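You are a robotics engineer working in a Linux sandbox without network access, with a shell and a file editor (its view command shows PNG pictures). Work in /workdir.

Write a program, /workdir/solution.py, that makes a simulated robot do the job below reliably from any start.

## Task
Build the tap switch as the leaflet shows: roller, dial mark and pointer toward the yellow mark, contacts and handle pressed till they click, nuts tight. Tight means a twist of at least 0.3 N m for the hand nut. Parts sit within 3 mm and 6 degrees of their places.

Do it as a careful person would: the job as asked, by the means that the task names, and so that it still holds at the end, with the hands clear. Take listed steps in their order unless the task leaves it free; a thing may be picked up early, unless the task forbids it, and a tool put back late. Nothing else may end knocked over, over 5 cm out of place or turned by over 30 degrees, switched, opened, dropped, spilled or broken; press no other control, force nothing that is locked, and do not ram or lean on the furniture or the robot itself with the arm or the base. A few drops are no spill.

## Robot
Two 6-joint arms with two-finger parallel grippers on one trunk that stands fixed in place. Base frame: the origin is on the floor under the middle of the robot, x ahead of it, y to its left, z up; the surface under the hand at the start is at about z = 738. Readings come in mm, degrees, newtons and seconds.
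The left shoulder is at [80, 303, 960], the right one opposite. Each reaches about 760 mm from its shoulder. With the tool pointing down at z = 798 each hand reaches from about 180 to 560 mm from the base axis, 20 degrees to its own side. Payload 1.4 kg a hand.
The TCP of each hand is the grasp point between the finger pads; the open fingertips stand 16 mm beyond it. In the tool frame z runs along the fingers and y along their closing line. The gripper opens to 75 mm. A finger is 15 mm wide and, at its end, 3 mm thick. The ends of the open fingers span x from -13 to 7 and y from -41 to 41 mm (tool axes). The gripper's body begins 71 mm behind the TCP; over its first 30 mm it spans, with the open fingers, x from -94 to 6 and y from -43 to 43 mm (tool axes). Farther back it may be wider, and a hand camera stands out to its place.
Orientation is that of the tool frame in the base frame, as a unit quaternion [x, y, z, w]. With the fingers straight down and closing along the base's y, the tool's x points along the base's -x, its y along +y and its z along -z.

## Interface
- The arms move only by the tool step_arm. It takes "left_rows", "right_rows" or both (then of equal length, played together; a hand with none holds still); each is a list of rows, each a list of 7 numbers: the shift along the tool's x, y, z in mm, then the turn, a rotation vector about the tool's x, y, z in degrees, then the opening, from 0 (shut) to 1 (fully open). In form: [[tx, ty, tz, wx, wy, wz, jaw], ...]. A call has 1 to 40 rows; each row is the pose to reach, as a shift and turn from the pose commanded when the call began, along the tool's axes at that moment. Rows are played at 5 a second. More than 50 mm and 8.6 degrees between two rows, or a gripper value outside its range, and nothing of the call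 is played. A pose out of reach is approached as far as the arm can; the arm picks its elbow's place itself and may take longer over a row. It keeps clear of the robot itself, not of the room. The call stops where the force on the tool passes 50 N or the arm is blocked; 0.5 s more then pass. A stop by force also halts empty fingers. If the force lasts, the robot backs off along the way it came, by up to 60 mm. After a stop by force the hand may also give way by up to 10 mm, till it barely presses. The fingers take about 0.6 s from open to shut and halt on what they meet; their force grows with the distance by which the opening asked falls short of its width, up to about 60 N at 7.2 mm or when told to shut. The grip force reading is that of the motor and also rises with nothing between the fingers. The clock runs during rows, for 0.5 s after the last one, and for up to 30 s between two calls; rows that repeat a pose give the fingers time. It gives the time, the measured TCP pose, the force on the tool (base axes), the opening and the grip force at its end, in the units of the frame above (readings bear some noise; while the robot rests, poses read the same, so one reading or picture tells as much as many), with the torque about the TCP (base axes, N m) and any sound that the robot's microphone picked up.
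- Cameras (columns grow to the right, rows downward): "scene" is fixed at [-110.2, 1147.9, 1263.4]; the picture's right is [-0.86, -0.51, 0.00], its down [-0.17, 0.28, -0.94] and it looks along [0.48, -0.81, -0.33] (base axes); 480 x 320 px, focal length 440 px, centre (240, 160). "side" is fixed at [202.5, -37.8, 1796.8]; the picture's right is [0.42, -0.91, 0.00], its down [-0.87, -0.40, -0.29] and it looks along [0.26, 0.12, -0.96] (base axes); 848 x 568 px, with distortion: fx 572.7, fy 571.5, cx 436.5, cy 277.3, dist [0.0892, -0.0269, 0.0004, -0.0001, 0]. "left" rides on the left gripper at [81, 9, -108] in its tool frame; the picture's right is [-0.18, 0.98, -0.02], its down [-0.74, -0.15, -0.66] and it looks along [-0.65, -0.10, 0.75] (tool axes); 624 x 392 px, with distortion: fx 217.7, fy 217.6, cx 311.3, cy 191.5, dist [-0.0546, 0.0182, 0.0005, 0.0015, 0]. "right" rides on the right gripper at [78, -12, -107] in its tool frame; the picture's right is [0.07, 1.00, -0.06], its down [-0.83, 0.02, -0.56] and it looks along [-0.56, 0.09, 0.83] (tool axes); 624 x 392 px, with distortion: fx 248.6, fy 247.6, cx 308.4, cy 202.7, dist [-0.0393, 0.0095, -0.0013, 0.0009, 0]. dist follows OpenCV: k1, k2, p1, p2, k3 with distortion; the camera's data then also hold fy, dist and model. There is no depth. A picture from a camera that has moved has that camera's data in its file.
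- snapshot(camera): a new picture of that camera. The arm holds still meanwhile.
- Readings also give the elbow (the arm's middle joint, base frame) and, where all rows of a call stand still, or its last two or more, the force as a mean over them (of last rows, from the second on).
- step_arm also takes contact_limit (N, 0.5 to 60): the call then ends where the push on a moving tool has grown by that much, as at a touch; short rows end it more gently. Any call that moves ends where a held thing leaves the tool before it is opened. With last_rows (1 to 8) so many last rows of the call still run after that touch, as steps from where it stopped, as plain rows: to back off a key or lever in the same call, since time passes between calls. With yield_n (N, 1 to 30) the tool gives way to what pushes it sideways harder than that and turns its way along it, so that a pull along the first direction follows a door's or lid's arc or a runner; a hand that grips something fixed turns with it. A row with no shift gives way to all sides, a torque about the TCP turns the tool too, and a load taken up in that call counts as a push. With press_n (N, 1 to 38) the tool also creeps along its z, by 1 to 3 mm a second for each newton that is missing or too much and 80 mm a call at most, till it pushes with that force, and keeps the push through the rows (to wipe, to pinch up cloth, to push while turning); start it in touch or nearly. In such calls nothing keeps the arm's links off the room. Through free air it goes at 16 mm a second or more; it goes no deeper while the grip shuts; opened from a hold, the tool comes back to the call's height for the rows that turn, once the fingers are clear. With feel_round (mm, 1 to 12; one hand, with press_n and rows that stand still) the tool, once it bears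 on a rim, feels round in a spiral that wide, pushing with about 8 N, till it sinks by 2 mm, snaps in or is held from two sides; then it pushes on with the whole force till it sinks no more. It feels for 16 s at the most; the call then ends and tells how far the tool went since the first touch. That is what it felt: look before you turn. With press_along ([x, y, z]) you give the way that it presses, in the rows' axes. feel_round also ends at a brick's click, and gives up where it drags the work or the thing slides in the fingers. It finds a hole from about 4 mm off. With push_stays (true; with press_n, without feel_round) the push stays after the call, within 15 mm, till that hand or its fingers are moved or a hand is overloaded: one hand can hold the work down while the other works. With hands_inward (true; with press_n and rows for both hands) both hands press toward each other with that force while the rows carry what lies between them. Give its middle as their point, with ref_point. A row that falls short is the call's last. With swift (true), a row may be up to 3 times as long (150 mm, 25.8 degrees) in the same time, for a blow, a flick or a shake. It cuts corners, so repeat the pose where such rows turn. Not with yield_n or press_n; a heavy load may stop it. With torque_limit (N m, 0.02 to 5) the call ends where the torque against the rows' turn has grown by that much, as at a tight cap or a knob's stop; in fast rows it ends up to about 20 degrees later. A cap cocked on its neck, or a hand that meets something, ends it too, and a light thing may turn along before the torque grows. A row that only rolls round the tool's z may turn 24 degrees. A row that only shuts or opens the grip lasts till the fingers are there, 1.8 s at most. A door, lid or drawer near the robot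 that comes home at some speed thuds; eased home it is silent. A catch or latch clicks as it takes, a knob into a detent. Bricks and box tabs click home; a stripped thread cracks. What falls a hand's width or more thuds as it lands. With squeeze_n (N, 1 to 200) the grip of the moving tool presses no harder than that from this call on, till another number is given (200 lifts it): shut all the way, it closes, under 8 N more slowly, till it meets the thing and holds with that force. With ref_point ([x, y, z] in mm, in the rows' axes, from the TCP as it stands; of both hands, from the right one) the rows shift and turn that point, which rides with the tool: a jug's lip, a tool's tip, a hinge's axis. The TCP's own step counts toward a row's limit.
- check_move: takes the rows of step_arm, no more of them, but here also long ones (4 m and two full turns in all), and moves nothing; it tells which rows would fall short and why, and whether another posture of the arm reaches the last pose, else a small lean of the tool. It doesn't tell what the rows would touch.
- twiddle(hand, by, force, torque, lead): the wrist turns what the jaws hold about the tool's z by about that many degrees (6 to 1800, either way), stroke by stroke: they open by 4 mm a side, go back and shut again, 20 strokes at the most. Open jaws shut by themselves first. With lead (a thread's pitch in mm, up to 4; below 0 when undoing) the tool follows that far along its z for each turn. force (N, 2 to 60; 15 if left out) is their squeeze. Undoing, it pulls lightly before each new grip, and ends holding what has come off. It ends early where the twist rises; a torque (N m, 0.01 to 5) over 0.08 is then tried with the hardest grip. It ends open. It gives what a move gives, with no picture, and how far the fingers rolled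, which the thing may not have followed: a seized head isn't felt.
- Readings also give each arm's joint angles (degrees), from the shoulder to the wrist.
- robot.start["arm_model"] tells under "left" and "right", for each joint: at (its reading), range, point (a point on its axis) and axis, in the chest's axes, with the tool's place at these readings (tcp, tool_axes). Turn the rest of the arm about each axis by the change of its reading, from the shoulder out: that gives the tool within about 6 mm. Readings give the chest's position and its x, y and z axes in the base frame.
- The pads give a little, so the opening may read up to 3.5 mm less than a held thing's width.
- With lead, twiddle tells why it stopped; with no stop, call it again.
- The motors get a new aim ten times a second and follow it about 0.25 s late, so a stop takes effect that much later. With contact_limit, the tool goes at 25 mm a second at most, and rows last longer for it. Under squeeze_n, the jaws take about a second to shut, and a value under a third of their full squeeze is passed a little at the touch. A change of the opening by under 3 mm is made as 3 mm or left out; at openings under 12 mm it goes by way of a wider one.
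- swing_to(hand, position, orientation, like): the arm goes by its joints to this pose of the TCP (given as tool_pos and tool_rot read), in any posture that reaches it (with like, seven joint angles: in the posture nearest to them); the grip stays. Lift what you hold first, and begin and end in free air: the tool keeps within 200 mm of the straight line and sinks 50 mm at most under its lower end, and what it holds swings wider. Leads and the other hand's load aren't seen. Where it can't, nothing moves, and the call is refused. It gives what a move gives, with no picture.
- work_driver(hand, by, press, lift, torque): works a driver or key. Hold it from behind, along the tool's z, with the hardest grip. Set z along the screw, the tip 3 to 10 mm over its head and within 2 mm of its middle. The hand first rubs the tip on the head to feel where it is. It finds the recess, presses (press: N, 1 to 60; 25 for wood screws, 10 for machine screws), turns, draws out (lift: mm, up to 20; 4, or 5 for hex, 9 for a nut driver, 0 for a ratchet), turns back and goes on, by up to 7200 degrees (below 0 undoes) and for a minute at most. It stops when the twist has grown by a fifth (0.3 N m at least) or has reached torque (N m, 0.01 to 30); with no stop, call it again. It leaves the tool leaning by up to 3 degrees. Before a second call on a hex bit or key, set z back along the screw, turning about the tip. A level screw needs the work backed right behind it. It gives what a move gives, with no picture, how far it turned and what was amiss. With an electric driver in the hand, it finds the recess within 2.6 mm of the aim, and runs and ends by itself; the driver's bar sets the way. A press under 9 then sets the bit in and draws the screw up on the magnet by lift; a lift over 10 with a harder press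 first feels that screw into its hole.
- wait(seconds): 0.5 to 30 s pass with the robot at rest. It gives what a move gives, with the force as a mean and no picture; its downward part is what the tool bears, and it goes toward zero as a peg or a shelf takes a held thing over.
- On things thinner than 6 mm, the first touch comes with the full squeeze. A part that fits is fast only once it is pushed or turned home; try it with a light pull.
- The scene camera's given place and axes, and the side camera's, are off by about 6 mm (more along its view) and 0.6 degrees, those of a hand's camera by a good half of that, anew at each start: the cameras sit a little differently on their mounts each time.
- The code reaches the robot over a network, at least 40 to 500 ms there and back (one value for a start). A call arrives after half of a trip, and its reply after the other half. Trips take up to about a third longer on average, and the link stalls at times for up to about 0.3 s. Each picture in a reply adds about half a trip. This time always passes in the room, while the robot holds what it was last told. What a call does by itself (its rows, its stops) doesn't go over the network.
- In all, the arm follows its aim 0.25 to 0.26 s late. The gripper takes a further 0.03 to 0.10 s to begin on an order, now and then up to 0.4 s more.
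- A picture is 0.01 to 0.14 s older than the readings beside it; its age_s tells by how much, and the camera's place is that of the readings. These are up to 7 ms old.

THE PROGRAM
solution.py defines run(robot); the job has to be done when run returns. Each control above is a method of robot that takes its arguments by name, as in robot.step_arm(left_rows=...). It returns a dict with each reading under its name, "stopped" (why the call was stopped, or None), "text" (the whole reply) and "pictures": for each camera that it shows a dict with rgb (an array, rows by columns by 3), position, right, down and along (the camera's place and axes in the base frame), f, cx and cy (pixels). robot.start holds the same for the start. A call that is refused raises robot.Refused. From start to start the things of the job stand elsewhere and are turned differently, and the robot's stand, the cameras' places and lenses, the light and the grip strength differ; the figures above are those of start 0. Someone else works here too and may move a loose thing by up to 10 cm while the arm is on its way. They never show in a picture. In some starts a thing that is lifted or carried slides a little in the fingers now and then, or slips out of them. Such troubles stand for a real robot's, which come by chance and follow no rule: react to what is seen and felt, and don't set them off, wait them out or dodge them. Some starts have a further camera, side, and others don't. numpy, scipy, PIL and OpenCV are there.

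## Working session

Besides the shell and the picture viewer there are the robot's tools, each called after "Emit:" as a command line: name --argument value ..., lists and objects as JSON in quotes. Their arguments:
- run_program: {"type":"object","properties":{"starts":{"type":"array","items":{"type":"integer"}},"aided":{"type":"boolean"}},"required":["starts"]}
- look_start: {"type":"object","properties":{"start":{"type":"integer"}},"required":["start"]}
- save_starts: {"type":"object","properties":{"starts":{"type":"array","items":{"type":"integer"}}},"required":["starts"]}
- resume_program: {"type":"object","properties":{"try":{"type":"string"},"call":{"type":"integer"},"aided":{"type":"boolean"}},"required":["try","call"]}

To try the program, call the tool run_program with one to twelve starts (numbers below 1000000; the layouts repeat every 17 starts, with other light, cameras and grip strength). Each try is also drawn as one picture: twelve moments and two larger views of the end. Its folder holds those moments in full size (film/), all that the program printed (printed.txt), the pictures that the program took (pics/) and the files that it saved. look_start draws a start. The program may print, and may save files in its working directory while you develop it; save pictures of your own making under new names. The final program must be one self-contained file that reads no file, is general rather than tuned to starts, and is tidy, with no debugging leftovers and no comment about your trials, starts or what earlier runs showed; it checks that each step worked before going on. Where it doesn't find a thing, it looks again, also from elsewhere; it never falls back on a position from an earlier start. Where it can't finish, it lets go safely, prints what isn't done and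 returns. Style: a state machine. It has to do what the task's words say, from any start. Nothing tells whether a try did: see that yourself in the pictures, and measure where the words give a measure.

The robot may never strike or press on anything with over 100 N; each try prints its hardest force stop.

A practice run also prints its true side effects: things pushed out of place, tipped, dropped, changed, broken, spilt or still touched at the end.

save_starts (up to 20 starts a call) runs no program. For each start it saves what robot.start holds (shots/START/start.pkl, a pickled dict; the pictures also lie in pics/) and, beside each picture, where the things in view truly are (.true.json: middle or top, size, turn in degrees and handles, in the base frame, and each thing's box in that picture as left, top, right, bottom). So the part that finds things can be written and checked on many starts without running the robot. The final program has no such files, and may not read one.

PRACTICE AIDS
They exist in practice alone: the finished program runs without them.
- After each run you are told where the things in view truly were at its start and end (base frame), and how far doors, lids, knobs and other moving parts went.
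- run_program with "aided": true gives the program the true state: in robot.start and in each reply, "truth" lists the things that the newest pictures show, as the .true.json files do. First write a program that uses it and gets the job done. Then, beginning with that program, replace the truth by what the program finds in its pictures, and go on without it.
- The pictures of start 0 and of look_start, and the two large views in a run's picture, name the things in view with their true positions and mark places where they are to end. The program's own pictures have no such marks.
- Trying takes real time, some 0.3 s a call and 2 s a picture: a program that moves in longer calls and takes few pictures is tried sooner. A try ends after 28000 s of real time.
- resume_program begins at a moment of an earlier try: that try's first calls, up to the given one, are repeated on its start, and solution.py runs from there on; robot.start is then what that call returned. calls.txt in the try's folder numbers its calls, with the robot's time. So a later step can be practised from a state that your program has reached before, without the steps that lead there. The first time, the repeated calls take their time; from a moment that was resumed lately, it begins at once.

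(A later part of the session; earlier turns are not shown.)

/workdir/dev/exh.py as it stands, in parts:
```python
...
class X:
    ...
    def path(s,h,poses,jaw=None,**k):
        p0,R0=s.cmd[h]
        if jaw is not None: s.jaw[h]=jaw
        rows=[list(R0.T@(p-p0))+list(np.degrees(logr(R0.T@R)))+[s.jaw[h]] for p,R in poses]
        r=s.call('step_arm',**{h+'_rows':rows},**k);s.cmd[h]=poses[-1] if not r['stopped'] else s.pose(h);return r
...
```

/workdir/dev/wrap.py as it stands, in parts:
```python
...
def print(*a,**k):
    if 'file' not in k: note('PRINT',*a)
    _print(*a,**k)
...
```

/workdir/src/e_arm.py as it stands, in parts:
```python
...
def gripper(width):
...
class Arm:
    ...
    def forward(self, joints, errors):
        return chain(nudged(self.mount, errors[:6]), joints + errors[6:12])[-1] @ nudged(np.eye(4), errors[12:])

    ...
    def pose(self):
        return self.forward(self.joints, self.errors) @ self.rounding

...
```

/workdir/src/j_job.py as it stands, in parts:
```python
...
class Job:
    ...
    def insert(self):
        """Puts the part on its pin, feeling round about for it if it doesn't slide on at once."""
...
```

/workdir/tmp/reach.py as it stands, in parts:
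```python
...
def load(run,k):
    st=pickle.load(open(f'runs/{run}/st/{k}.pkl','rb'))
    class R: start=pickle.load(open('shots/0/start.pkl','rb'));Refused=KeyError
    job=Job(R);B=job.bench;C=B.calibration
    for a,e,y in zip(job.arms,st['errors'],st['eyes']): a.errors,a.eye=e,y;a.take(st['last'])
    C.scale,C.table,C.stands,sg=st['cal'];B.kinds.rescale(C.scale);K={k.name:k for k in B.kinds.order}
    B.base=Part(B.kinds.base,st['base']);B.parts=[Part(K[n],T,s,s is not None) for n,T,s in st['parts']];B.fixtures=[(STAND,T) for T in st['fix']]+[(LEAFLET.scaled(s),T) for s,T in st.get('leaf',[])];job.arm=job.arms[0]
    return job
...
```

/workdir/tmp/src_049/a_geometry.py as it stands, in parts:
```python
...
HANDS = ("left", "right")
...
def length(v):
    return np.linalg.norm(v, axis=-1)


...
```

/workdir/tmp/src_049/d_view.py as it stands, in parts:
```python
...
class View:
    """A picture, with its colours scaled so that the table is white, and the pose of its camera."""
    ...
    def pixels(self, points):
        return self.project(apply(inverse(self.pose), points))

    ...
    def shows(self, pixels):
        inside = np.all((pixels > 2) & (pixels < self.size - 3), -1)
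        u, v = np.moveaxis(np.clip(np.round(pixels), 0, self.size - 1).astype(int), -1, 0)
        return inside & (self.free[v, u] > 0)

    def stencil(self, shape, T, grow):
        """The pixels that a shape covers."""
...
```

```bash
cd /workdir && ls runs/055_start250/lk | sort -n | awk -F. '$2=="png" && $1>=455 && $1<=620{printf "%s ",$1}'; grep -E 'leaflet' runs/055_start250/notes.txt; awk '$1>=616 && $1<=660' runs/055_start250/notes.txt | cut -c1-170 | head -30; python3 -c "
import cv2,numpy as np
ims=[cv2.imread(f'runs/055_start250/lk/{k}.png') for k in (457,459,461,614,616,618)]
ims=[i[::-1,::-1] for i in ims if i is not None]
cv2.imwrite('tmp/a.png',np.vstack([np.hstack(ims[0:2]),np.hstack(ims[2:4]),np.hstack(ims[4:6])]))"
```

```text
457 459 461 463 465 467 469 471 473 477 479 481 483 485 487 489 491 493 495 497 499 501 503 505 507 509 511 513 516 518 520 522 524 526 528 530 532 534 536 538 540 542 544 546 548 550 552 555 557 559 561 563 565 567 569 571 573 575 577 579 581 583 585 587 589 591 594 596 598 600 602 604 606 608 610 612 614 616 618 52 102s leaflet [700  75   0  95] 26.2
52 102s leaflet [700.   73.5   0.   96.2] 28.7
616 1200s spacer [(0.86, array([566., 257., 756.]), -0.0), (0.62, array([722., 179., 756.]), 0.0), (0.57, array([315.,  66., 756.]), 0.0)]
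616 1200s STATE PLAN
616 1200s STATE APPROACH
618 1206s left spacer Move 1.6 65.2 100.0 [565.1 259.7 756.4] [-0.7  2.5  0.   0.   0.   1.2] [ov70]
618 1206s STATE PICK_UP
619 1209s down [ 1.   0.9 -0.1  0.  -0.2  0.1]
620 1211s gripped 22.0 23.1 [ 0.   1.  -1.9 -0.   0.1  0.2]
620 1211s STATE SET_DOWN
622 1216s in hand 76.6 77.6 80.3 [ 1.  -0.1 -0.4  0.1 -0.1  0.4] 22.0 [ov71]
623 1218s set [ 0.5 -1.3  2.  -0.5  0.2  0.2] [340.  140.  744.9] [ 1.7  3.1  2.6  8.3 -2.2  0.1]
626 1221s cling spacer 34.8 80.9 89.1 [ov72]
626 1221s STATE PLAN
626 1221s STATE APPROACH
628 1224s left spacer Move 0.1 73.0 100.0 [341.3 138.4 744.9] [ 0.7 -0.3  0.   0.1 -0.  -2.8] [ov73]
628 1224s STATE PICK_UP
629 1226s down [-0.9 -0.4 -1.8 -0.1  0.3  0. ]
631 1229s gripped 22.0 23.1 [-0.1  0.3 -0.2  0.1 -0.   0. ]
631 1229s STATE INSERT
633 1233s in hand 81.4 81.9 67.2 [-0.9 -0.   0.4  0.  -0.6 -0. ] 22.0 [ov74]
633 1233s base 88.6 50.8 [-0.  -0.9 -0.9 -0.1 -0.2 -0.1] [ov75]
635 1236s lower 59.0 [ 0.3  1.1 56.8  0.3 -0.4  0. ]
636 1237s lower 45.8 [-0.1  1.1 44.3  0.4 -0.3  0. ]
637 1238s lower 33.3 [ 0.1  1.1 32.2  0.5 -0.2  0. ]
638 1240s lower 21.2 [ 0.3  1.8 19.8  0.5 -0.2  0. ]
639 1241s lower 8.8 [-0.6  1.3  6.3  0.7 -0.   0. ]
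640 1242s lower -3 [ 0.4 -0.1 -0.7  0.4 -0.2 -0.2]
640 1242s tried 0 [ 0.4 -0.1 -0.7  0.4 -0.2 -0.2]
640 1242s STATE VERIFY
643 1245s cling spacer 11.8 80.6 74.9 [ov76]
643 1245s seated spacer 84.0 65.7 [ 0.3 -0.4 -0.3  0.2 -0.1  0. ] [ov77]
```

View /workdir/tmp/a.png

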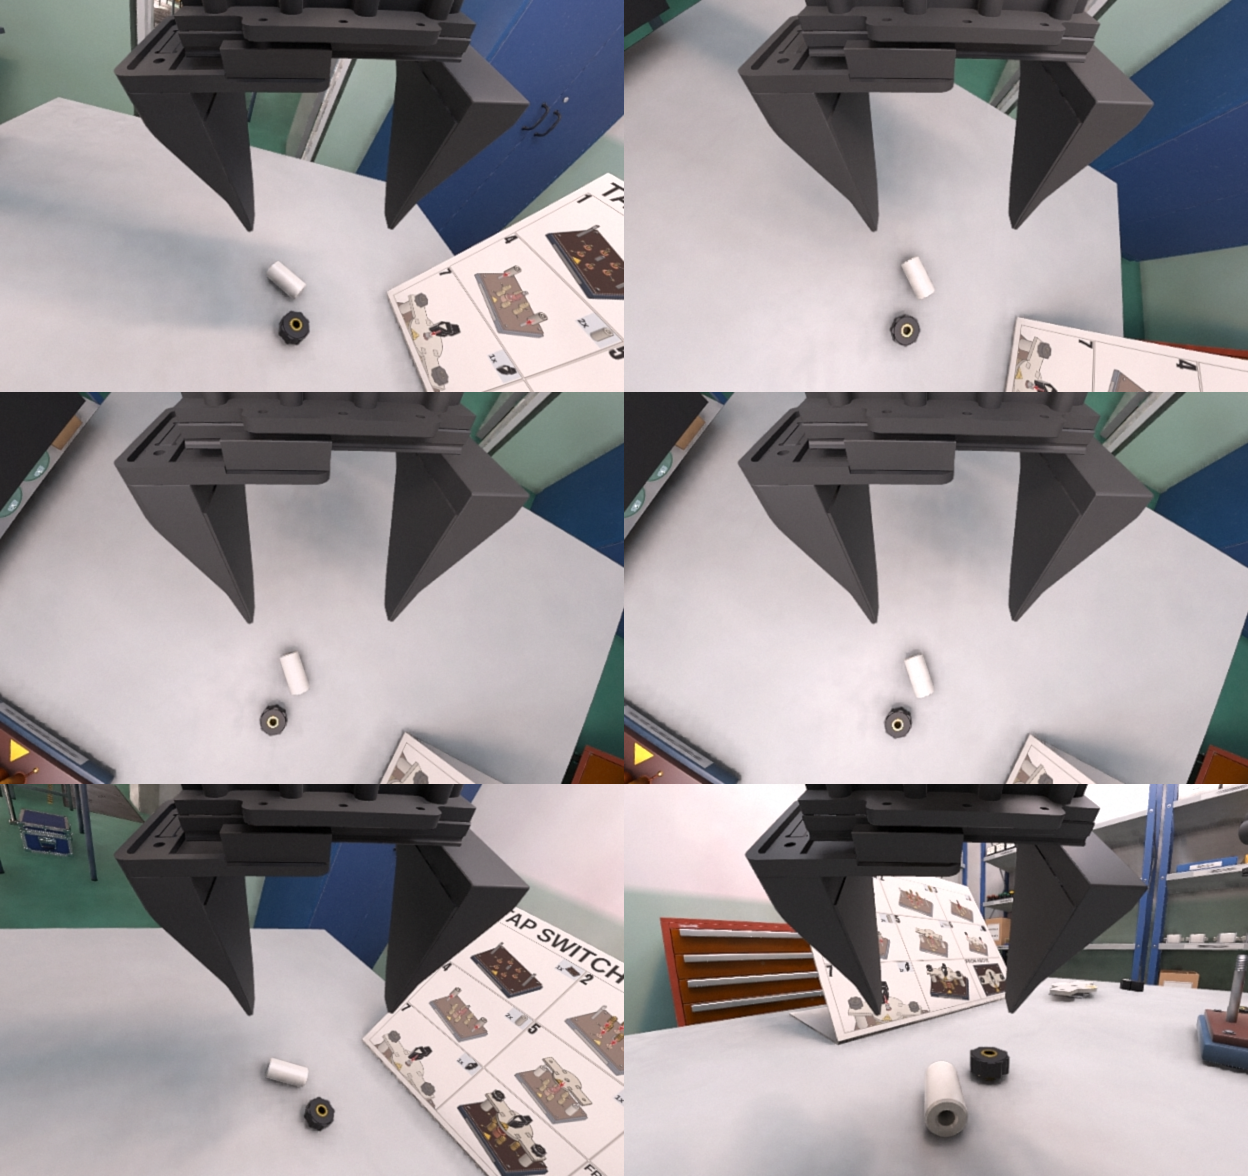

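```bash
cd /workdir && cat src/f_parts.py && cat tmp/reach.py && ls tmp/*.py dev/
```

```text
# ---------------------------------------------------------------- the parts
# A part's frame has its origin at the foot of its bore, z up and its mark toward -y. That of the base lies on its
# top face. Sizes are nominal; the catalogue scales them.

BASE_HEIGHT, STAND_HEIGHT = 27.5, 14.0
PINS, STUDS, MARK = circle(36, 0, n=6), circle(74, 0, n=2), np.array([0.0, -54, 0])
X, _, Z = np.eye(3)
ALONG_X, ALONG_Y, ALONG_Z = rot("z", 90), np.eye(4), rot("x", 90)  # lines along which the jaws close
UPRIGHT, LYING, UPSIDE_DOWN = np.eye(4), rot("x", 90), rot("y", 180)
TIGHT = 0.3  # N m
LOBE = 45  # degrees from one lobe of a hand nut to the next
TURNS = np.arange(0, 360, 15)
STAND = Shape([prism(rectangle(-36, 36, -45, 45), -STAND_HEIGHT, 0)])  # what the dial plate first lies on

# The leaflet leans back by 30 degrees. Its frame lies in the middle of its lower edge, with x pointing behind it.
# PRINTED are places on the sheet within its nine pictures, BLANK places between them.
LEAFLET = Shape([prism(rectangle(x, 190, -210, 210), 0, 1.73 * (x + 5)) for x in range(0, 150, 5)])
SHEET = rot("z", -90) @ rot("x", 60)
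PRINTED = [(u + du, v + dv) for u in (-134, 0, 134) for v in (46, 134, 222) for du, dv in rectangle(-28, 28, -13, 12)]
BLANK = [*itertools.product((-198, -76, -60, 60, 76, 198), (46, 134, 222)),
         *itertools.product((-160, -108, -26, 26, 108, 160), (99, 184, 258))]


def base_shape():
    solids = [prism(rectangle(-90, 90, -62.5, 62.5), -7.5, 0, WARM),
              prism(rectangle(-95, 95, -67.5, 67.5), -27.5, -7.5), turned([(3.5, 0), (3.5, 18.8), (2.9, 19.8)])]
    solids += [turned([(4, 0), (4, 63.5), (3.6, 64.5)], ANY, x) for x in STUDS[:, 0]]
    solids += [turned([(2.5, 0), (2.5, 12.1), (1.7, 13.1)], None, x, y) for x, y, _ in PINS]
    loops = [flat([(-12.6, -60.4), (12.6, -60.4), (0, -41.6)], 0.2), circle(2.9, 19.8)]
    loops += [circle(4.05, 1.35, x, y) for x, y in rectangle(-80, 80, -53, 53)]
    for x, y, _ in PINS:
        loops += [circle(8.2, 0.3, x, y), circle(1.7, 13.1, x, y), circle(1.4, 0.7, 1.55 * x, 1.55 * y)]
    return Shape(solids, [(loop, LIGHT, 1) for loop in loops])


def contact_shape():
    return Shape([turned([(6.2, 0), (6.8, 0.7), (6.8, 21.5), (5.1, 23.7)], GOLD)], [(circle(2.8, -0.1), DARK, -1)])


def rotor_shape():
    return Shape([turned([(8.2, 0), (8.2, 24.2)], WARM), prism(rectangle(-7.5, 7.5, -27.4, 7.6), 24.2, 29.3, WARM),
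                  turned([(12.8, 0.3), (12.8, 21.5)], WARM, 0, -21.4), turned([(6.05, 29.3), (6.05, 55.5)], WARM),
                  prism(rectangle(-4.05, 4.05, -4.05, 4.05), 55.5, 66.5, ANY)])


def spacer_shape():
    return Shape([turned([(10.9, 0), (10.9, 43.3)], ANY)],
                 [(circle(10.9, 43.4), ANY, 1), (circle(4.5, 43.4), DARK, 1), (circle(4.5, -0.1), DARK, -1)])


def plate_shape():
    half = np.vstack([flat([(39, -17.9), (90, -17.9), (90, 17.9), (39, 17.9)], 8.05), circle(43, 8.05, n=120)[9:52]])
    marks = [(np.vstack([half, half * [-1, -1, 1]]), ANY, 1), (flat([(-13, -40.4), (13, -40.4), (0, -19)], 8), GOLD, 1)]
    marks += [(circle(r, 8, x), DARK, 1) for r, x in ((4.9, -74), (7.2, 0), (4.9, 74))]
    return Shape([turned([(43, 0), (43, 8)]), prism(rectangle(-90, 90, -17.9, 17.9), 0, 8)], marks)


def nut_shape():
    marks = [(circle(r, z), tone, side) for r, tone in ((6, LIGHT), (4, DARK)) for z, side in ((17.7, 1), (-0.1, -1))]
    return Shape([turned([(13, 0), (14.3, 1), (14.3, 16.3), (13, 17.6)], DARK)], marks)


def handle_shape():
    pointer = [(-11, -11), (11, -11), (1.9, -28.4), (-1.9, -28.4)]
    outlines = rectangle(-7.4, 7.4, 11, 31.9), rectangle(-11, 11, -11, 11), pointer
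    return Shape([prism(outline, 0, 24.2, DARK) for outline in outlines],
                 [(flat([(0, -27.2), (6.8, -3.9), (-6.8, -3.9)], 24.4), LIGHT, 1)])


# Tests on how bright a ring and its middle are, at several offsets. Above 0 means yes.

def shows_no_bore(middle, ring):
    return (middle / (ring + 1e-3)).min() - 0.69


def shows_pointer(middle, ring):
    return (middle / (ring + 0.15)).max() - 1.2


@dataclass(eq=False)
class Kind:
    name: str
    model: Shape
    spot: tuple  # colour, place and radius of the patch that it is noticed by
    postures: list  # how it can rest, the usual way first
    pinches: list  # place, closing line, width and drawback of each way to hold it
    places: list = ()  # where it belongs on the base
    lead_in: float = 0.0  # how far above its place it meets its pin
    stand_off: float = 0.0  # how far above its place it stays till it is pressed or screwed down
    is_round: bool = False
    clicks: bool = False
    telltale: tuple = ()  # y and radius of a ring on its end faces, and the test that tells the top by it

    def rescale(self, scale):
        self.shape, self.entry, self.short = self.model.scaled(scale), scale * self.lead_in, scale * self.stand_off
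        self.colour, self.patch, self.patch_radius = self.spot[0], scale * np.array(self.spot[1]), scale * self.spot[2]
        self.rests = [shift(z=R[2, 3] - apply(R, self.shape.corners)[:, 2].min()) @ R for R in self.postures]
        self.seats = [shift(*scale * np.array(place)) for place in self.places]
        self.skin = self.shape.skin(3 + self.shape.radius / 12)
        grasps = [(shift(*scale * np.array(place)) @ line @ rot("z", flip) @ rot("y", pitch) @ shift(*-PINCH),
                   scale * width, drawback)
                  for place, line, width, drawback in self.pinches for flip in (0, 180) for pitch in TURNS]
        self.grasps, self.widths, self.drawbacks = (np.array(column) for column in zip(*grasps))

    def twins(self, T):
        """The poses that can't be told from T."""
        return T @ rot("z", TURNS if self.is_round and abs(T[2, 2]) > 0.9 else [0])


class Catalogue:
    def __init__(self):
        lines = rot("z", range(0, 180, 30))
        self.base = Kind("base", base_shape(), (warm_or_dark, (0, 0, 0), 78), [UPRIGHT],
                         [(stud + z * Z, line, 8, z / 30) for stud in STUDS for z in (24, 48) for line in lines])
        self.contact = Kind("contact", contact_shape(), (warm, (0, 0, 12), 7), [LYING, UPRIGHT, UPSIDE_DOWN],
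                            [((0, 0, 16), ALONG_X, 14, 0), ((0, 0, 8), ALONG_X, 14, 1.2),
                             ((0, 0, 12), ALONG_Z, 24, 0.6)],
                            PINS, 13.1, 1.2, is_round=True, clicks=True, telltale=(0, 4.4, shows_no_bore))
        # The pads had best lie along the flats of the rotor's square, whose corners can catch on them.
        self.rotor = Kind("rotor", rotor_shape(), (warm, (0, -16, 14), 14),
                          [UPRIGHT, rot("y", 90) @ rot("z", -10), rot("y", -90) @ rot("z", 10)],
                          [((0, 0, 44), line, 12, abs(line[0, 0] * line[0, 1])) for line in lines], [(0, 0, 0)], 24)
        self.spacer = Kind("spacer", spacer_shape(), (dim, (0, 0, 43), 4.5), [UPRIGHT, LYING],
                           [((0, 0, 30), ALONG_X, 22, 0)], STUDS, 64.5, is_round=True)
        self.plate = Kind("dial plate", plate_shape(), (warm, (0, -33, 8), 8), [shift(z=STAND_HEIGHT), UPRIGHT],
                          [((x, 0, 4), ALONG_Y, 36, abs(x) / 50 - 1) for x in (-72, -52, 52, 72)], [(0, 0, 44)], 23)
        self.nut = Kind("hand nut", nut_shape(), (dark, (0, 0, 10), 14), [UPRIGHT, LYING],
                        [((0, 0, 10), ALONG_X, 28, 0)], STUDS + 52 * Z, 12.5, 6.7, is_round=True)
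        self.handle = Kind("handle", handle_shape(), (dark, (0, 6, 12), 18), list(rot("y", [0, 90, -90, 180])),
                           [((0, 0, 12), ALONG_X, 22, 0), ((0, 1.7, 12), ALONG_Y, 60, 1.2)],
                           [(0, 0, 56)], 11, 1.2, clicks=True, telltale=(-12, 8, shows_pointer))
        self.order = [self.contact, self.rotor, self.spacer, self.plate, self.nut, self.handle]
        self.rescale(1.0)

    def rescale(self, scale):
        for kind in [self.base, *self.order]:
            kind.rescale(scale)
import glob,pickle,sys
def note(*a,**k): pass
exec(''.join(open(f).read() for f in sorted(glob.glob('src/*.py'))))
np.set_printoptions(precision=1,suppress=True)
def load(run,k):
    st=pickle.load(open(f'runs/{run}/st/{k}.pkl','rb'))
    class R: start=pickle.load(open('shots/0/start.pkl','rb'));Refused=KeyError
    job=Job(R);B=job.bench;C=B.calibration
    for a,e,y in zip(job.arms,st['errors'],st['eyes']): a.errors,a.eye=e,y;a.take(st['last'])
    C.scale,C.table,C.stands,sg=st['cal'];B.kinds.rescale(C.scale);K={k.name:k for k in B.kinds.order}
    B.base=Part(B.kinds.base,st['base']);B.parts=[Part(K[n],T,s,s is not None) for n,T,s in st['parts']];B.fixtures=[(STAND,T) for T in st['fix']]+[(LEAFLET.scaled(s),T) for s,T in st.get('leaf',[])];job.arm=job.arms[0]
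    return job
if __name__=='__main__':
  job=load('034_start85',313);a=job.arms[1];B=job.bench;cl=a.cloud(0,8)
  for lim in (32,24,19):
    a.elbow_limit=lim;out=[]
    for tilt in (50,55,58,61,64,67,70,73):
        best=(0,)
        for roll in range(-110,111,10):
            r=np.arange(650,800,1.);T=a.mount@rot('z',10)@shift(r,0,B.table+9-a.mount[2,3])@rot('y',-tilt)@DOWN@rot('z',roll)@shift(*-PINCH)
            gap=apply(T[0],cl[cl[:,2]<-5])[:,2].min()-B.table;ok=a.solve(T)[1]>0
            if ok.any() and gap>3 and r[ok].max()>best[0]: best=(int(r[ok].max()),roll,round(gap))
        out.append((tilt,*best))
    print(lim,out)
tmp/b1.py
tmp/brown.py
tmp/c1.py
tmp/c2.py
tmp/c3.py
tmp/c4.py
tmp/c5.py
tmp/cov.py
tmp/crops.py
tmp/d1.py
tmp/d2.py
tmp/d219.py
tmp/d3.py
tmp/drift.py
tmp/dz.py
tmp/e.py
tmp/e1.py
tmp/e2.py
tmp/e26.py
tmp/e27.py
tmp/e28.py
tmp/e29.py
tmp/e3.py
tmp/e30.py
tmp/e4.py
tmp/e5.py
tmp/e6.py
tmp/e7.py
tmp/e8.py
tmp/f1.py
tmp/f2.py
tmp/faces.py
tmp/far.py
tmp/far2.py
tmp/far3.py
tmp/far4.py
tmp/final_040.py
tmp/g1.py
tmp/hend.py
tmp/k1.py
tmp/k2.py
tmp/k3.py
tmp/k4.py
tmp/k5.py
tmp/k6.py
tmp/k7.py
tmp/la.py
tmp/lay.py
tmp/leaf.py
tmp/leaf2.py
tmp/leaf3.py
tmp/occ.py
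tmp/p1.py
tmp/p2.py
tmp/q1.py
tmp/q2.py
tmp/q3.py
tmp/reach.py
tmp/replan.py
tmp/rp1.py
tmp/t1.py
tmp/t2.py
tmp/t3.py
tmp/t4.py
tmp/t5.py
tmp/t6.py
tmp/t7.py
tmp/tow.py
tmp/tow2.py
tmp/tw.py
tmp/v.py

dev/:
cam0.py
drop.py
ed.py
exh.py
exp1.py
exp2.py
exp3.py
exp4.py
exp5.py
exp6.py
exp7.py
exp_body.py
faronly.py
gbase.py
gfing.py
gparts.py
kin.py
note.py
off.py
wrap.py
x1.py
```

```bash
cd /workdir && cat src/d_view.py
```

```text
# ---------------------------------------------------------------- pictures

class View:
    """A picture, with its colours scaled so that the table is white, and the pose of its camera."""

    def __init__(self, picture):
        self.rgb = picture["rgb"].astype(np.float32)
        self.size = np.array(self.rgb.shape[1::-1])
        self.focal = np.array([picture["f"], picture.get("fy", picture["f"])])
        self.centre = np.array([picture["cx"], picture["cy"]]) - 0.5
        self.dist = np.array(picture.get("dist", np.zeros(5)), float)
        axes = np.array([picture["right"], picture["down"], picture["along"]]).T
        self.pose = pose(picture["position"], Rotation.from_matrix(axes).as_matrix())
        self.free = np.ones(self.rgb.shape[:2], np.uint8)

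    def project(self, points):
        """Pixels of points in the camera's frame."""
        depth = np.maximum(points[..., 2], 0.4 * length(points[..., :2]) + 1e-6)
        x, y = points[..., 0] / depth, points[..., 1] / depth
        k1, k2, p1, p2, k3 = self.dist
        r = np.minimum(x * x + y * y, 0.3 * length(self.size / self.focal) ** 2)  # the model ends at the corners
        gain = 1 + r * (k1 + r * (k2 + r * k3))
        bent = [x * gain + 2 * p1 * x * y + p2 * (r + 2 * x * x), y * gain + p1 * (r + 2 * y * y) + 2 * p2 * x * y]
        return np.stack(bent, -1) * self.focal + self.centre

    def pixels(self, points):
        return self.project(apply(inverse(self.pose), points))

    def on_level(self, pixels, z):
        """Where the rays of the pixels meet the level z."""
        ideal = (np.asarray(pixels, float).reshape(-1, 1, 2) - self.centre) / self.focal
        rays = flat(cv2.undistortPoints(ideal, np.eye(3), self.dist)[:, 0], 1) @ self.pose[:3, :3].T
        return self.pose[:3, 3] + rays * ((z - self.pose[2, 3]) / np.minimum(rays[:, 2], -1e-3))[:, None]

    def shows(self, pixels):
        inside = np.all((pixels > 2) & (pixels < self.size - 3), -1)
        u, v = np.moveaxis(np.clip(np.round(pixels), 0, self.size - 1).astype(int), -1, 0)
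        return inside & (self.free[v, u] > 0)

    def stencil(self, shape, T, grow):
        """The pixels that a shape covers."""
        mask, T = np.zeros_like(self.free), inverse(self.pose) @ T
        eye = inverse(T)[:3, 3]
        for solid in shape.solids:
            if point(T, solid.middle)[2] > 0:
                outline = self.project(apply(T, along_loop(solid.silhouette(eye), 2.0)[0]))
                cv2.fillPoly(mask, [np.round(outline).astype(np.int32)], 1)
        return cv2.dilate(mask, cv2.getStructuringElement(cv2.MORPH_ELLIPSE, (2 * grow + 1,) * 2))

    def balance(self, table):
        grid = np.mgrid[4:self.size[0]:8, 4:self.size[1]:8].reshape(2, -1).T
        grid = grid[self.shows(grid)]
        x, y, _ = self.on_level(grid, table).T
        on_table = (x > 200) & (x < 680) & (abs(y) < 470)
        grid = grid[on_table] if on_table.sum() > 50 else grid
        colours = self.rgb[grid[:, 1], grid[:, 0]]
        order = np.argsort(colours.min(1))
        self.rgb /= np.maximum(np.median(colours[order[len(order) // 2:len(order) * 9 // 10]], 0), 20)

    def sample(self, pixels):
        grid = pixels.astype(np.float32).reshape(len(pixels), -1, 2)
        colours = cv2.remap(self.rgb, grid, None, cv2.INTER_LINEAR, borderMode=cv2.BORDER_REPLICATE)
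        return colours.reshape(pixels.shape[:-1] + (3,))


# How clearly (0 to 1) colours stand out from the table in one way or another.

def warm(colours):
    return np.clip(5 * (colours[..., 0] - colours[..., 2]) / (colours[..., 0] + 0.15) - 0.8, 0, 1)


def dark(colours):
    return np.clip(3 * (0.68 - colours.max(-1)), 0, 1) * (1 - warm(colours))


def dim(colours):
    return np.clip(2 * (1.1 - colours.max(-1)), 0, 1)


def warm_or_dark(colours):
    return warm(colours) + dark(colours)


class Outline:
    """The contours of a shape as they should appear in a view, less what the screens (shape, pose) hide."""

    def __init__(self, view, shape, T, screens=(), most=1000, spacing=2.5):
        self.view = view
        eye = point(inverse(T), view.pose[:3, 3])
        points, tangents, tones = shape.contours(eye, spacing * length(eye - shape.middle) / view.focal[0])
        seen = view.shows(view.pixels(apply(T, points)))
        for screen, S in screens:
            back = inverse(S)
            seen[seen] = ~screen.hides(apply(back @ T, points[seen]), point(back, view.pose[:3, 3]), 1.2)
        self.share, seen = seen.sum() / max(len(seen), 1), np.flatnonzero(seen)[::1 + seen.sum() // most]
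        self.points, self.tangents, self.tones = points[seen], tangents[seen], tones[seen]
        self.place(T)

    def place(self, T):
        self.pixels = self.view.pixels(apply(T, self.points))
        self.ways = unit(self.view.pixels(apply(T, self.points + 0.1 * self.tangents)) - self.pixels)
        self.normals = self.ways[:, ::-1] * [-1, 1]

    def sample(self, pixels):
        colours = self.view.sample(pixels)
        green, blue = colours[..., 1:2], colours[..., 2:]
        return np.concatenate([colours, (green - blue) / (green + blue + 0.2)], -1)

    def contrast(self, steps):
        """Steps of colour from outside to inside (... x points x 4), measured by each point's tone."""
        return np.where(self.tones == ANY, 0.6 * length(steps[..., :3]), (steps * TONES[self.tones]).sum(-1))

    def edges(self, reach):
        """For each point, how far outward its edge lies in the picture and how clear it is (0 to 1)."""
        steps = np.arange(-reach - 1.5, reach + 1.6, 0.5)
        line = self.pixels + steps[:, None, None] * self.normals
        colours = self.sample(line + 0.8 * self.ways) + self.sample(line - 0.8 * self.ways)
        drop = self.contrast((colours[:-4] + colours[1:-3] - colours[3:-1] - colours[4:]) / 3).T
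        before, at, after = drop[:, :-2], drop[:, 1:-1], drop[:, 2:]
        steps = steps[3:-3]
        peaks = np.where((at >= before) & (at > after), np.maximum(at, 0), 0)
        best = np.argmax(np.sqrt(peaks) * np.exp(-0.5 * (steps / reach) ** 2), 1)
        before, at, after, peak = (a[np.arange(len(best)), best] for a in (before, at, after, peaks))
        fine = np.clip(0.25 * (before - after) / np.minimum(before - 2 * at + after, -1e-6), -0.25, 0.25)
        return steps[best] + fine, peak ** 2 / (peak ** 2 + 0.05 ** 2)

    def slopes(self, spots):
        """The contrast across the contours and along them, with the points put on these pixels."""
        across, along = (self.contrast(self.sample(spots - 1.5 * d) - self.sample(spots + 1.5 * d))
                         for d in (self.normals, self.ways))
        return np.maximum(across, 0), abs(along)

    def best_slide(self, reach):
        """The slide across the picture with which the contours meet the most edges, and that share."""
        steps = np.arange(-reach, reach + 1, 1 if reach < 6 else 2)
        slides = np.stack(np.meshgrid(steps, steps), -1).reshape(-1, 2)
        spots = self.pixels + slides[:, None]
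        across, along = self.slopes(spots)
        scores = (across / (across + along + 0.06) * self.view.shows(spots)).mean(1)
        best = np.argmax(scores * (1 - 0.05 * (length(slides) / max(reach, 1)) ** 2))
        return slides[best], scores[best]


@dataclass
class Fit:
    pose: np.ndarray
    doubt: np.ndarray  # covariance of a nudge to the pose
    score: float = 0.0  # share of the visible contours that were found
    share: float = 0.0  # share of the contours that are visible
    rise: float = 0.0  # how far above its resting place the thing seems to be


def best_fit(fits):
    return max(fits, key=lambda found: found.score)


def spread(*deviations):
    return np.diag(np.square(deviations)).astype(float)


def fit(view, shape, T, doubt, screens=(), slide=0, reaches=None):
    """Nudges a pose, as far as the doubt allows, till the shape's contours lie on the picture's edges."""
    camera, reaches = inverse(view.pose), reaches or (10, 6) * bool(slide and shape.is_big) + (4, 2.5, 1.5)
    prior = np.eye(6 + len(TONES)) / 0.25 ** 2
    prior[:6, :6] = inverse(doubt)
    values = np.zeros(len(prior))  # the nudge, then the pixels by which each tone's contours swell

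    def rates(outline):
        moved = np.array([camera @ nudged(T, values[:6] + d) for d in 0.01 * np.eye(6)])
        return np.moveaxis(view.project(apply(moved, outline.points)) - outline.pixels, 0, -1) / 0.01

    for reach in (0,) * bool(slide) + reaches:
        outline = Outline(view, shape, nudged(T, values), screens, 1000 if reach else 150)
        if len(outline.points) < 8:
            return Fit(T, doubt)
        if not reach:
            A, b = rates(outline).reshape(-1, 6), np.tile(outline.best_slide(slide)[0], len(outline.points))
            values[:6] = np.linalg.solve(A.T @ A + prior[:6, :6] * len(b) / 8, A.T @ b)
        for _ in range(3 * bool(reach)):
            outline.place(nudged(T, values))
            offsets, clear = outline.edges(reach)
            offsets -= values[6 + outline.tones]
            A = np.column_stack([np.einsum("nk,nkv->nv", outline.normals, rates(outline)),
                                 np.eye(len(TONES))[outline.tones]])
            weights = clear / (1 + (offsets / (0.55 * reach)) ** 2) ** 2 / (0.6 * reach) ** 2
            covariance = inverse(A.T @ (A * weights[:, None]) + prior)
            values += covariance @ (A.T @ (weights * offsets) - prior @ values)
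    across, along = outline.slopes(outline.pixels + offsets[:, None] * outline.normals)
    score = np.mean(clear * (abs(offsets) < 1.1) * (along < 0.55 * across + 0.015))
    return Fit(nudged(T, values), covariance[:6, :6], float(score), outline.share)
```

```bash
cd /workdir && grep -l "lk/" tmp/*.py dev/*.py | tr '\n' ' '; cat tmp/occ.py | head -30; cat tmp/leaf3.py | head -30; grep -l "spacer Move 1\.\|spacer Move [2-9]" runs/0[345]*/notes.txt | head -30; for r in runs/0[345]*; do [ -d $r/lk ] && grep -H "spacer \[(" $r/notes.txt | awk '$1!~/:[0-9][0-9]$/' | grep -E "spacer \[\((0\.[789]|1\.)[0-9]*, array\(\[[^]]*\]\), -?0\.0" | cut -c1-130; done
```

```text
tmp/b1.py tmp/brown.py tmp/c3.py tmp/dz.py tmp/leaf.py tmp/leaf3.py dev/off.py dev/wrap.py import sys;sys.path.insert(0,'tmp')
from reach import *
for run,k,ps in ('052_start245',926,[(732,-111),(751,-5),(740,-102),(735,-152)]),('049_start239',1051,[(737,220),(727,71),(758,105),(737,264)]),('052_start246',719,[(702,120),(693,79),(795,87)]):
    B=load(run,k).bench;B.parts=[];print(B.fixtures[-1][1][:2,3],[B.occupied(p,0) for p in ps])
n=0;m=0
for d in sorted(glob.glob('runs/0[345]*')):
    for f in glob.glob(d+'/st/*.pkl')[::4]:
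        st=pickle.load(open(f,'rb'))
        for s,T in st.get('leaf',[]):
            for nm,P,seat in st['parts']:
                q=point(inverse(T),P[:3,3]);m+=1
                if q[0]>-15 and abs(q[1])<210*s+15: print(f,nm,q.round())
print(m)
import sys,time;sys.path.insert(0,'tmp')
from leaf import *
import reach
msgs=[]
reach.note=lambda *a,**k: msgs.append(' '.join(str(np.round(x,1)) for x in a[1:]))
ims=[]
for r in sorted(glob.glob('runs/036_*')+glob.glob('runs/029_*')+glob.glob('runs/028_*')+glob.glob('runs/034_*')):
    run=r.split('/')[1]
    if not glob.glob(r+'/lk/*.png'): continue
    job,vs=views_of(run);B=job.bench;B.fixtures=[];t=time.process_time();msgs.clear();B.discover_leaflet(vs[:12])
    print(run,int(run.split('t')[-1])%17,*msgs,round(time.process_time()-t,1))
    if B.fixtures:
        s,T=B.fixtures[0];k=s.radius/LEAFLET.radius
        for f in glob.glob(r+'/st/*.pkl'):
            st=pickle.load(open(f,'rb'));st['leaf']=[(k,T)];pickle.dump(st,open(f,'wb'))
        v=vs[9] if T[1,3]<60 else vs[3];im=np.clip(v.rgb*170,0,255).astype(np.uint8)[:,:,::-1].copy()
        for p in v.pixels(apply(T@SHEET,along_loop(k*flat(rectangle(-210,210,0,300),0),8)[0])): cv2.circle(im,tuple(int(x) for x in p),2,(0,255,0),-1)
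        ims.append(cv2.resize(im[::-1,::-1],(312,196),interpolation=cv2.INTER_AREA))
ims=ims[-20:];ims+=[ims[0]*0]*(-len(ims)%5)
cv2.imwrite('tmp/a.png',np.vstack([np.hstack(ims[i:i+5]) for i in range(0,len(ims),5)]))
runs/034_start70/notes.txt
runs/034_start88/notes.txt
runs/034_start96/notes.txt
runs/034_start99/notes.txt
runs/036_start103/notes.txt
runs/036_start105/notes.txt
runs/036_start107/notes.txt
runs/036_start108/notes.txt
runs/036_start110/notes.txt
runs/036_start133/notes.txt
runs/036_start135/notes.txt
runs/039_start109/notes.txt
runs/039_start113/notes.txt
runs/039_start115/notes.txt
runs/039_start117/notes.txt
runs/039_start127/notes.txt
runs/039_start153/notes.txt
runs/041_start209/notes.txt
runs/042_start209/notes.txt
runs/044_start209/notes.txt
runs/045_start107/notes.txt
runs/046_start103/notes.txt
runs/046_start209/notes.txt
runs/047_start215/notes.txt
runs/047_start217/notes.txt
runs/047_start218/notes.txt
runs/047_start219/notes.txt
runs/047_start220/notes.txt
runs/047_start224/notes.txt
runs/047_start226/notes.txt
runs/047_start226/notes.txt:561 1026s spacer [(0.91, array([235., 128., 752.]), -0.0), (0.89, array([193., 133., 752.]), 0.0), (0.
runs/055_start250/notes.txt:616 1200s spacer [(0.86, array([566., 257., 756.]), -0.0), (0.62, array([722., 179., 756.]), 0.0), (0.
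```

```bash
cd /workdir && cat tmp/leaf.py | head -20; python3 - <<'E'
import glob,pickle,numpy as np
for d in sorted(glob.glob('runs/0[345]*')):
    if not glob.glob(d+'/lk/*.png'): continue
    out=[]
    for f in sorted(glob.glob(d+'/st/*.pkl'),key=lambda f:int(f.split('/')[-1][:-4])):
        st=pickle.load(open(f,'rb'))
        for n,T,s in st['parts']:
            if n=='spacer' and s is None and abs(T[2,2])<.5: out.append((f.split('/')[-1][:-4],*T[:2,3].round().astype(int).tolist()))
    if out: print(d,out[:2],len(out))
E
awk '$1>=500 && $1<=565' runs/047_start226/notes.txt | cut -c1-150 | tail -22
```

```text
import sys;sys.path.insert(0,'tmp')
from reach import *
def views_of(run,upto=None):
    k=min(int(f.split('/')[-1][:-4]) for f in glob.glob(f'runs/{run}/st/*.pkl'));job=load(run,k);out=[]
    A=dict(zip(HANDS,job.arms))
    for n in sorted(int(f.split('/')[-1][:-4]) for f in glob.glob(f'runs/{run}/lk/*.pkl')):
        if n>(upto or k): break
        d=pickle.load(open(f'runs/{run}/lk/{n}.pkl','rb'));v=View.__new__(View);v.__dict__.update(d)
        if d['width']<60: continue
        v.rgb=cv2.imread(f'runs/{run}/lk/{n}.png')[:,:,::-1].astype(np.float32)/np.float32(d['white']);v.arm=A[d['hand']]
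        v.free=np.ones(v.rgb.shape[:2],np.uint8)
        tool=v.arm.forward(v.joints,v.arm.errors)@v.rounding;v.pose=tool@v.arm.eye
        v.free=1-v.stencil(gripper(round(d['width'])),tool,2);out.append(v)
    return job,out
if __name__=='__main__':
    job,vs=views_of('036_start136')
    ims=[cv2.resize(np.clip(v.rgb*190,0,255).astype(np.uint8)[::-1,::-1,::-1],(312,196),interpolation=cv2.INTER_AREA) for v in vs]
    for i,im in enumerate(ims): cv2.putText(im,str(i),(5,20),0,.7,(0,0,255),2)
    ims+=[ims[0]*0]*(-len(ims)%5)
    cv2.imwrite('tmp/a.png',np.vstack([np.hstack(ims[i:i+5]) for i in range(0,len(ims),5)]))
runs/047_start226 [('561', 235, 128), ('577', 235, 128)] 3
runs/055_start250 [('616', 566, 257)] 1
504 915s spacer [(0.48, array([747.,  52., 752.]), 0.0), (0.47, array([766.,  14., 741.]), 1.0), (0.46, array([775., -70., 741.]), 1.0)]
504 915s spacer [(0.48, array([747.,  52., 752.]), 0.0), (0.47, array([766.,  14., 741.]), 1.0), (0.46, array([775., -70., 741.]), 1.0)]
504 915s STATE PLAN
504 915s STATE SEARCH
529 960s spacer [(0.64, array([235., 126., 752.]), 0.0), (0.54, array([ 776., -139.,  741.]), 1.0), (0.54, array([716., 261., 752.]), 0.0)]
529 960s spacer [(0.64, array([235., 126., 752.]), 0.0), (0.54, array([ 776., -139.,  741.]), 1.0), (0.54, array([716., 261., 752.]), 0.0)]
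529 960s STATE PLAN
529 960s STATE SEARCH
534 979s spacer [(0.59, array([406., 253., 741.]), 1.0), (0.51, array([774.,  42., 752.]), 0.0), (0.51, array([771.,  32., 752.]), 0.0)]
534 979s spacer [(0.59, array([406., 253., 741.]), 1.0), (0.51, array([774.,  42., 752.]), 0.0), (0.51, array([771.,  32., 752.]), 0.0)]
536 984s spacer [(0.51, array([770.,  33., 752.]), 0.0), (0.48, array([772.,  42., 752.]), 0.0), (0.44, array([721., 155., 752.]), 0.0)]
536 984s spacer [(0.51, array([770.,  33., 752.]), 0.0), (0.48, array([772.,  42., 752.]), 0.0), (0.44, array([721., 155., 752.]), 0.0)]
536 984s STATE PLAN
536 984s STATE SEARCH
561 1026s spacer [(0.91, array([235., 128., 752.]), -0.0), (0.89, array([193., 133., 752.]), 0.0), (0.49, array([742., 241., 741.]), 1.0)]
561 1026s STATE PLAN
561 1026s STATE APPROACH
563 1032s right spacer Move 0.1 89.8 100.0 [ 390.3 -193.7  741.2] [ 0.1 -0.9  0.   0.  -0.   1.7] [ov74]
563 1032s STATE PICK_UP
564 1034s down [-0.5  0.4  0.5 -0.   0.1  0.2]
565 1036s gripped 20.5 21.5 [-0.9  0.7 -1.2 -0.   0.2  0.3]
565 1036s STATE INSERT
```

```bash
cd /workdir && cat > tmp/sp.py <<'E'
import sys;sys.path.insert(0,'tmp')
from reach import *
import reach
def view(job,run,n):
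    d=pickle.load(open(f'runs/{run}/lk/{n}.pkl','rb'));v=View.__new__(View);v.__dict__.update(d)
    v.rgb=cv2.imread(f'runs/{run}/lk/{n}.png')[:,:,::-1].astype(np.float32)/np.float32(d['white']);v.arm=dict(zip(HANDS,job.arms))[d['hand']]
    v.free=np.ones(v.rgb.shape[:2],np.uint8)
    tool=v.arm.forward(v.joints,v.arm.errors)@v.rounding;v.pose=tool@v.arm.eye
    v.free=1-v.stencil(gripper(round(d['width'])),tool,2);return v
def views(job,run,a,b):
    return [view(job,run,n) for n in sorted(int(f.split('/')[-1][:-4]) for f in glob.glob(f'runs/{run}/lk/*.pkl')) if a<=n<=b]
if __name__=='__main__':
  rows=[]
  for run,k,a,b,p in ('055_start250',455,456,527,(565,258,756)),('047_start226',504,440,562,(235,128,752)):
    job=load(run,k);ims=[]
    for v in views(job,run,a,b):
        q=v.pixels(np.array([p],float))
        if v.shows(q)[0] and length(v.pose[:3,3]-p)<450:
            im=cv2.getRectSubPix(np.clip(v.rgb*190,0,255).astype(np.uint8),(50,50),tuple(q[0]))[:,:,::-1];im=cv2.resize(im,(125,125),interpolation=cv2.INTER_CUBIC);cv2.putText(im,str(v.k),(2,12),0,.4,(0,0,255));ims.append(im)
    ims=(ims+[ims[0]*0]*20)[:20];rows+=[np.hstack(ims[:10]),np.hstack(ims[10:])]
  cv2.imwrite('tmp/a.png',np.vstack(rows))
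E
python3 tmp/sp.py; grep -n "PRINT" runs/047_start226/notes.txt; ls runs/047_start226/st | sort -n | tr '\n' ' '
```

```text
51.pkl 61.pkl 72.pkl 133.pkl 188.pkl 190.pkl 200.pkl 214.pkl 224.pkl 234.pkl 251.pkl 261.pkl 271.pkl 286.pkl 297.pkl 307.pkl 322.pkl 332.pkl 343.pkl 358.pkl 368.pkl 371.pkl 382.pkl 392.pkl 407.pkl 417.pkl 434.pkl 442.pkl 467.pkl 473.pkl 498.pkl 504.pkl 529.pkl 536.pkl 561.pkl 577.pkl 588.pkl 598.pkl 615.pkl 624.pkl 635.pkl 652.pkl 674.pkl 736.pkl 757.pkl 818.pkl 834.pkl 
```

View /workdir/tmp/a.png

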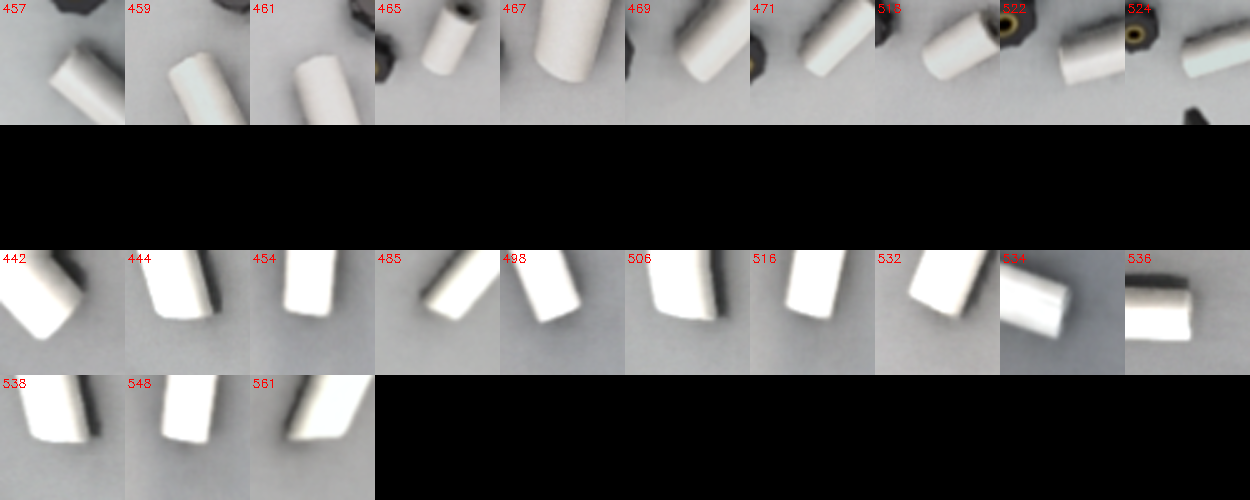

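```bash
cd /workdir && cp -r src tmp/src_055 && grep -n "\.patch\b\|patch_radius\|\.colour\|\.spot\|\.rests" src/*.py | cut -c1-170; cat dev/ed.py
```

```text
src/f_parts.py:98:        self.colour, self.patch, self.patch_radius = self.spot[0], scale * np.array(self.spot[1]), scale * self.spot[2]
src/f_parts.py:99:        self.rests = [shift(z=R[2, 3] - apply(R, self.shape.corners)[:, 2].min()) @ R for R in self.postures]
src/h_bench.py:154:        patch = point(rest, kind.patch)
src/h_bench.py:167:        for i, rest in enumerate(shift(z=level) @ kind.rests):
src/h_bench.py:168:            places = patches(views, kind.colour, self.table + point(rest, kind.patch)[2], kind.patch_radius, area)
src/h_bench.py:205:        mark = point(plate.seats[0], plate.patch) if self.fitted(plate) else MARK * self.calibration.scale
src/h_bench.py:207:        places = [place for place, _ in patches(views, kind.colour, top, kind.patch_radius, self.AREA)]
src/h_bench.py:209:            for view in self.guesses(kind, kind.rests[0], place, views, 0)[1]:
src/h_bench.py:211:                                 for T in self.guesses(kind, kind.rests[0], place, [view], 40)[0])
src/i_plan.py:131:        rests = [UPRIGHT] if kind.shape.is_big else [rest for rest in kind.rests if rest[2, 2] > -0.5]
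src/i_plan.py:132:        for (x, y), rest in itertools.product(self.spots(relief), rests):
import glob
def _f(k): return [f for f in sorted(glob.glob('/workdir/src/*.py')) if f.split('/')[-1].startswith(k)][0] if len(k)==1 else '/workdir/'+k
def sub(k,a,b):
    f=_f(k);s=open(f).read();assert s.count(a)==1,(f,s.count(a),a);open(f,'w').write(s.replace(a,b))
def cut(k,a,b,new):
    """replace from start of a up to start of b"""
    f=_f(k);s=open(f).read();assert s.count(a)==1,(f,s.count(a),a);i=s.index(a);j=s.index(b,i+1) if b else len(s);open(f,'w').write(s[:i]+new+s[j:])
```

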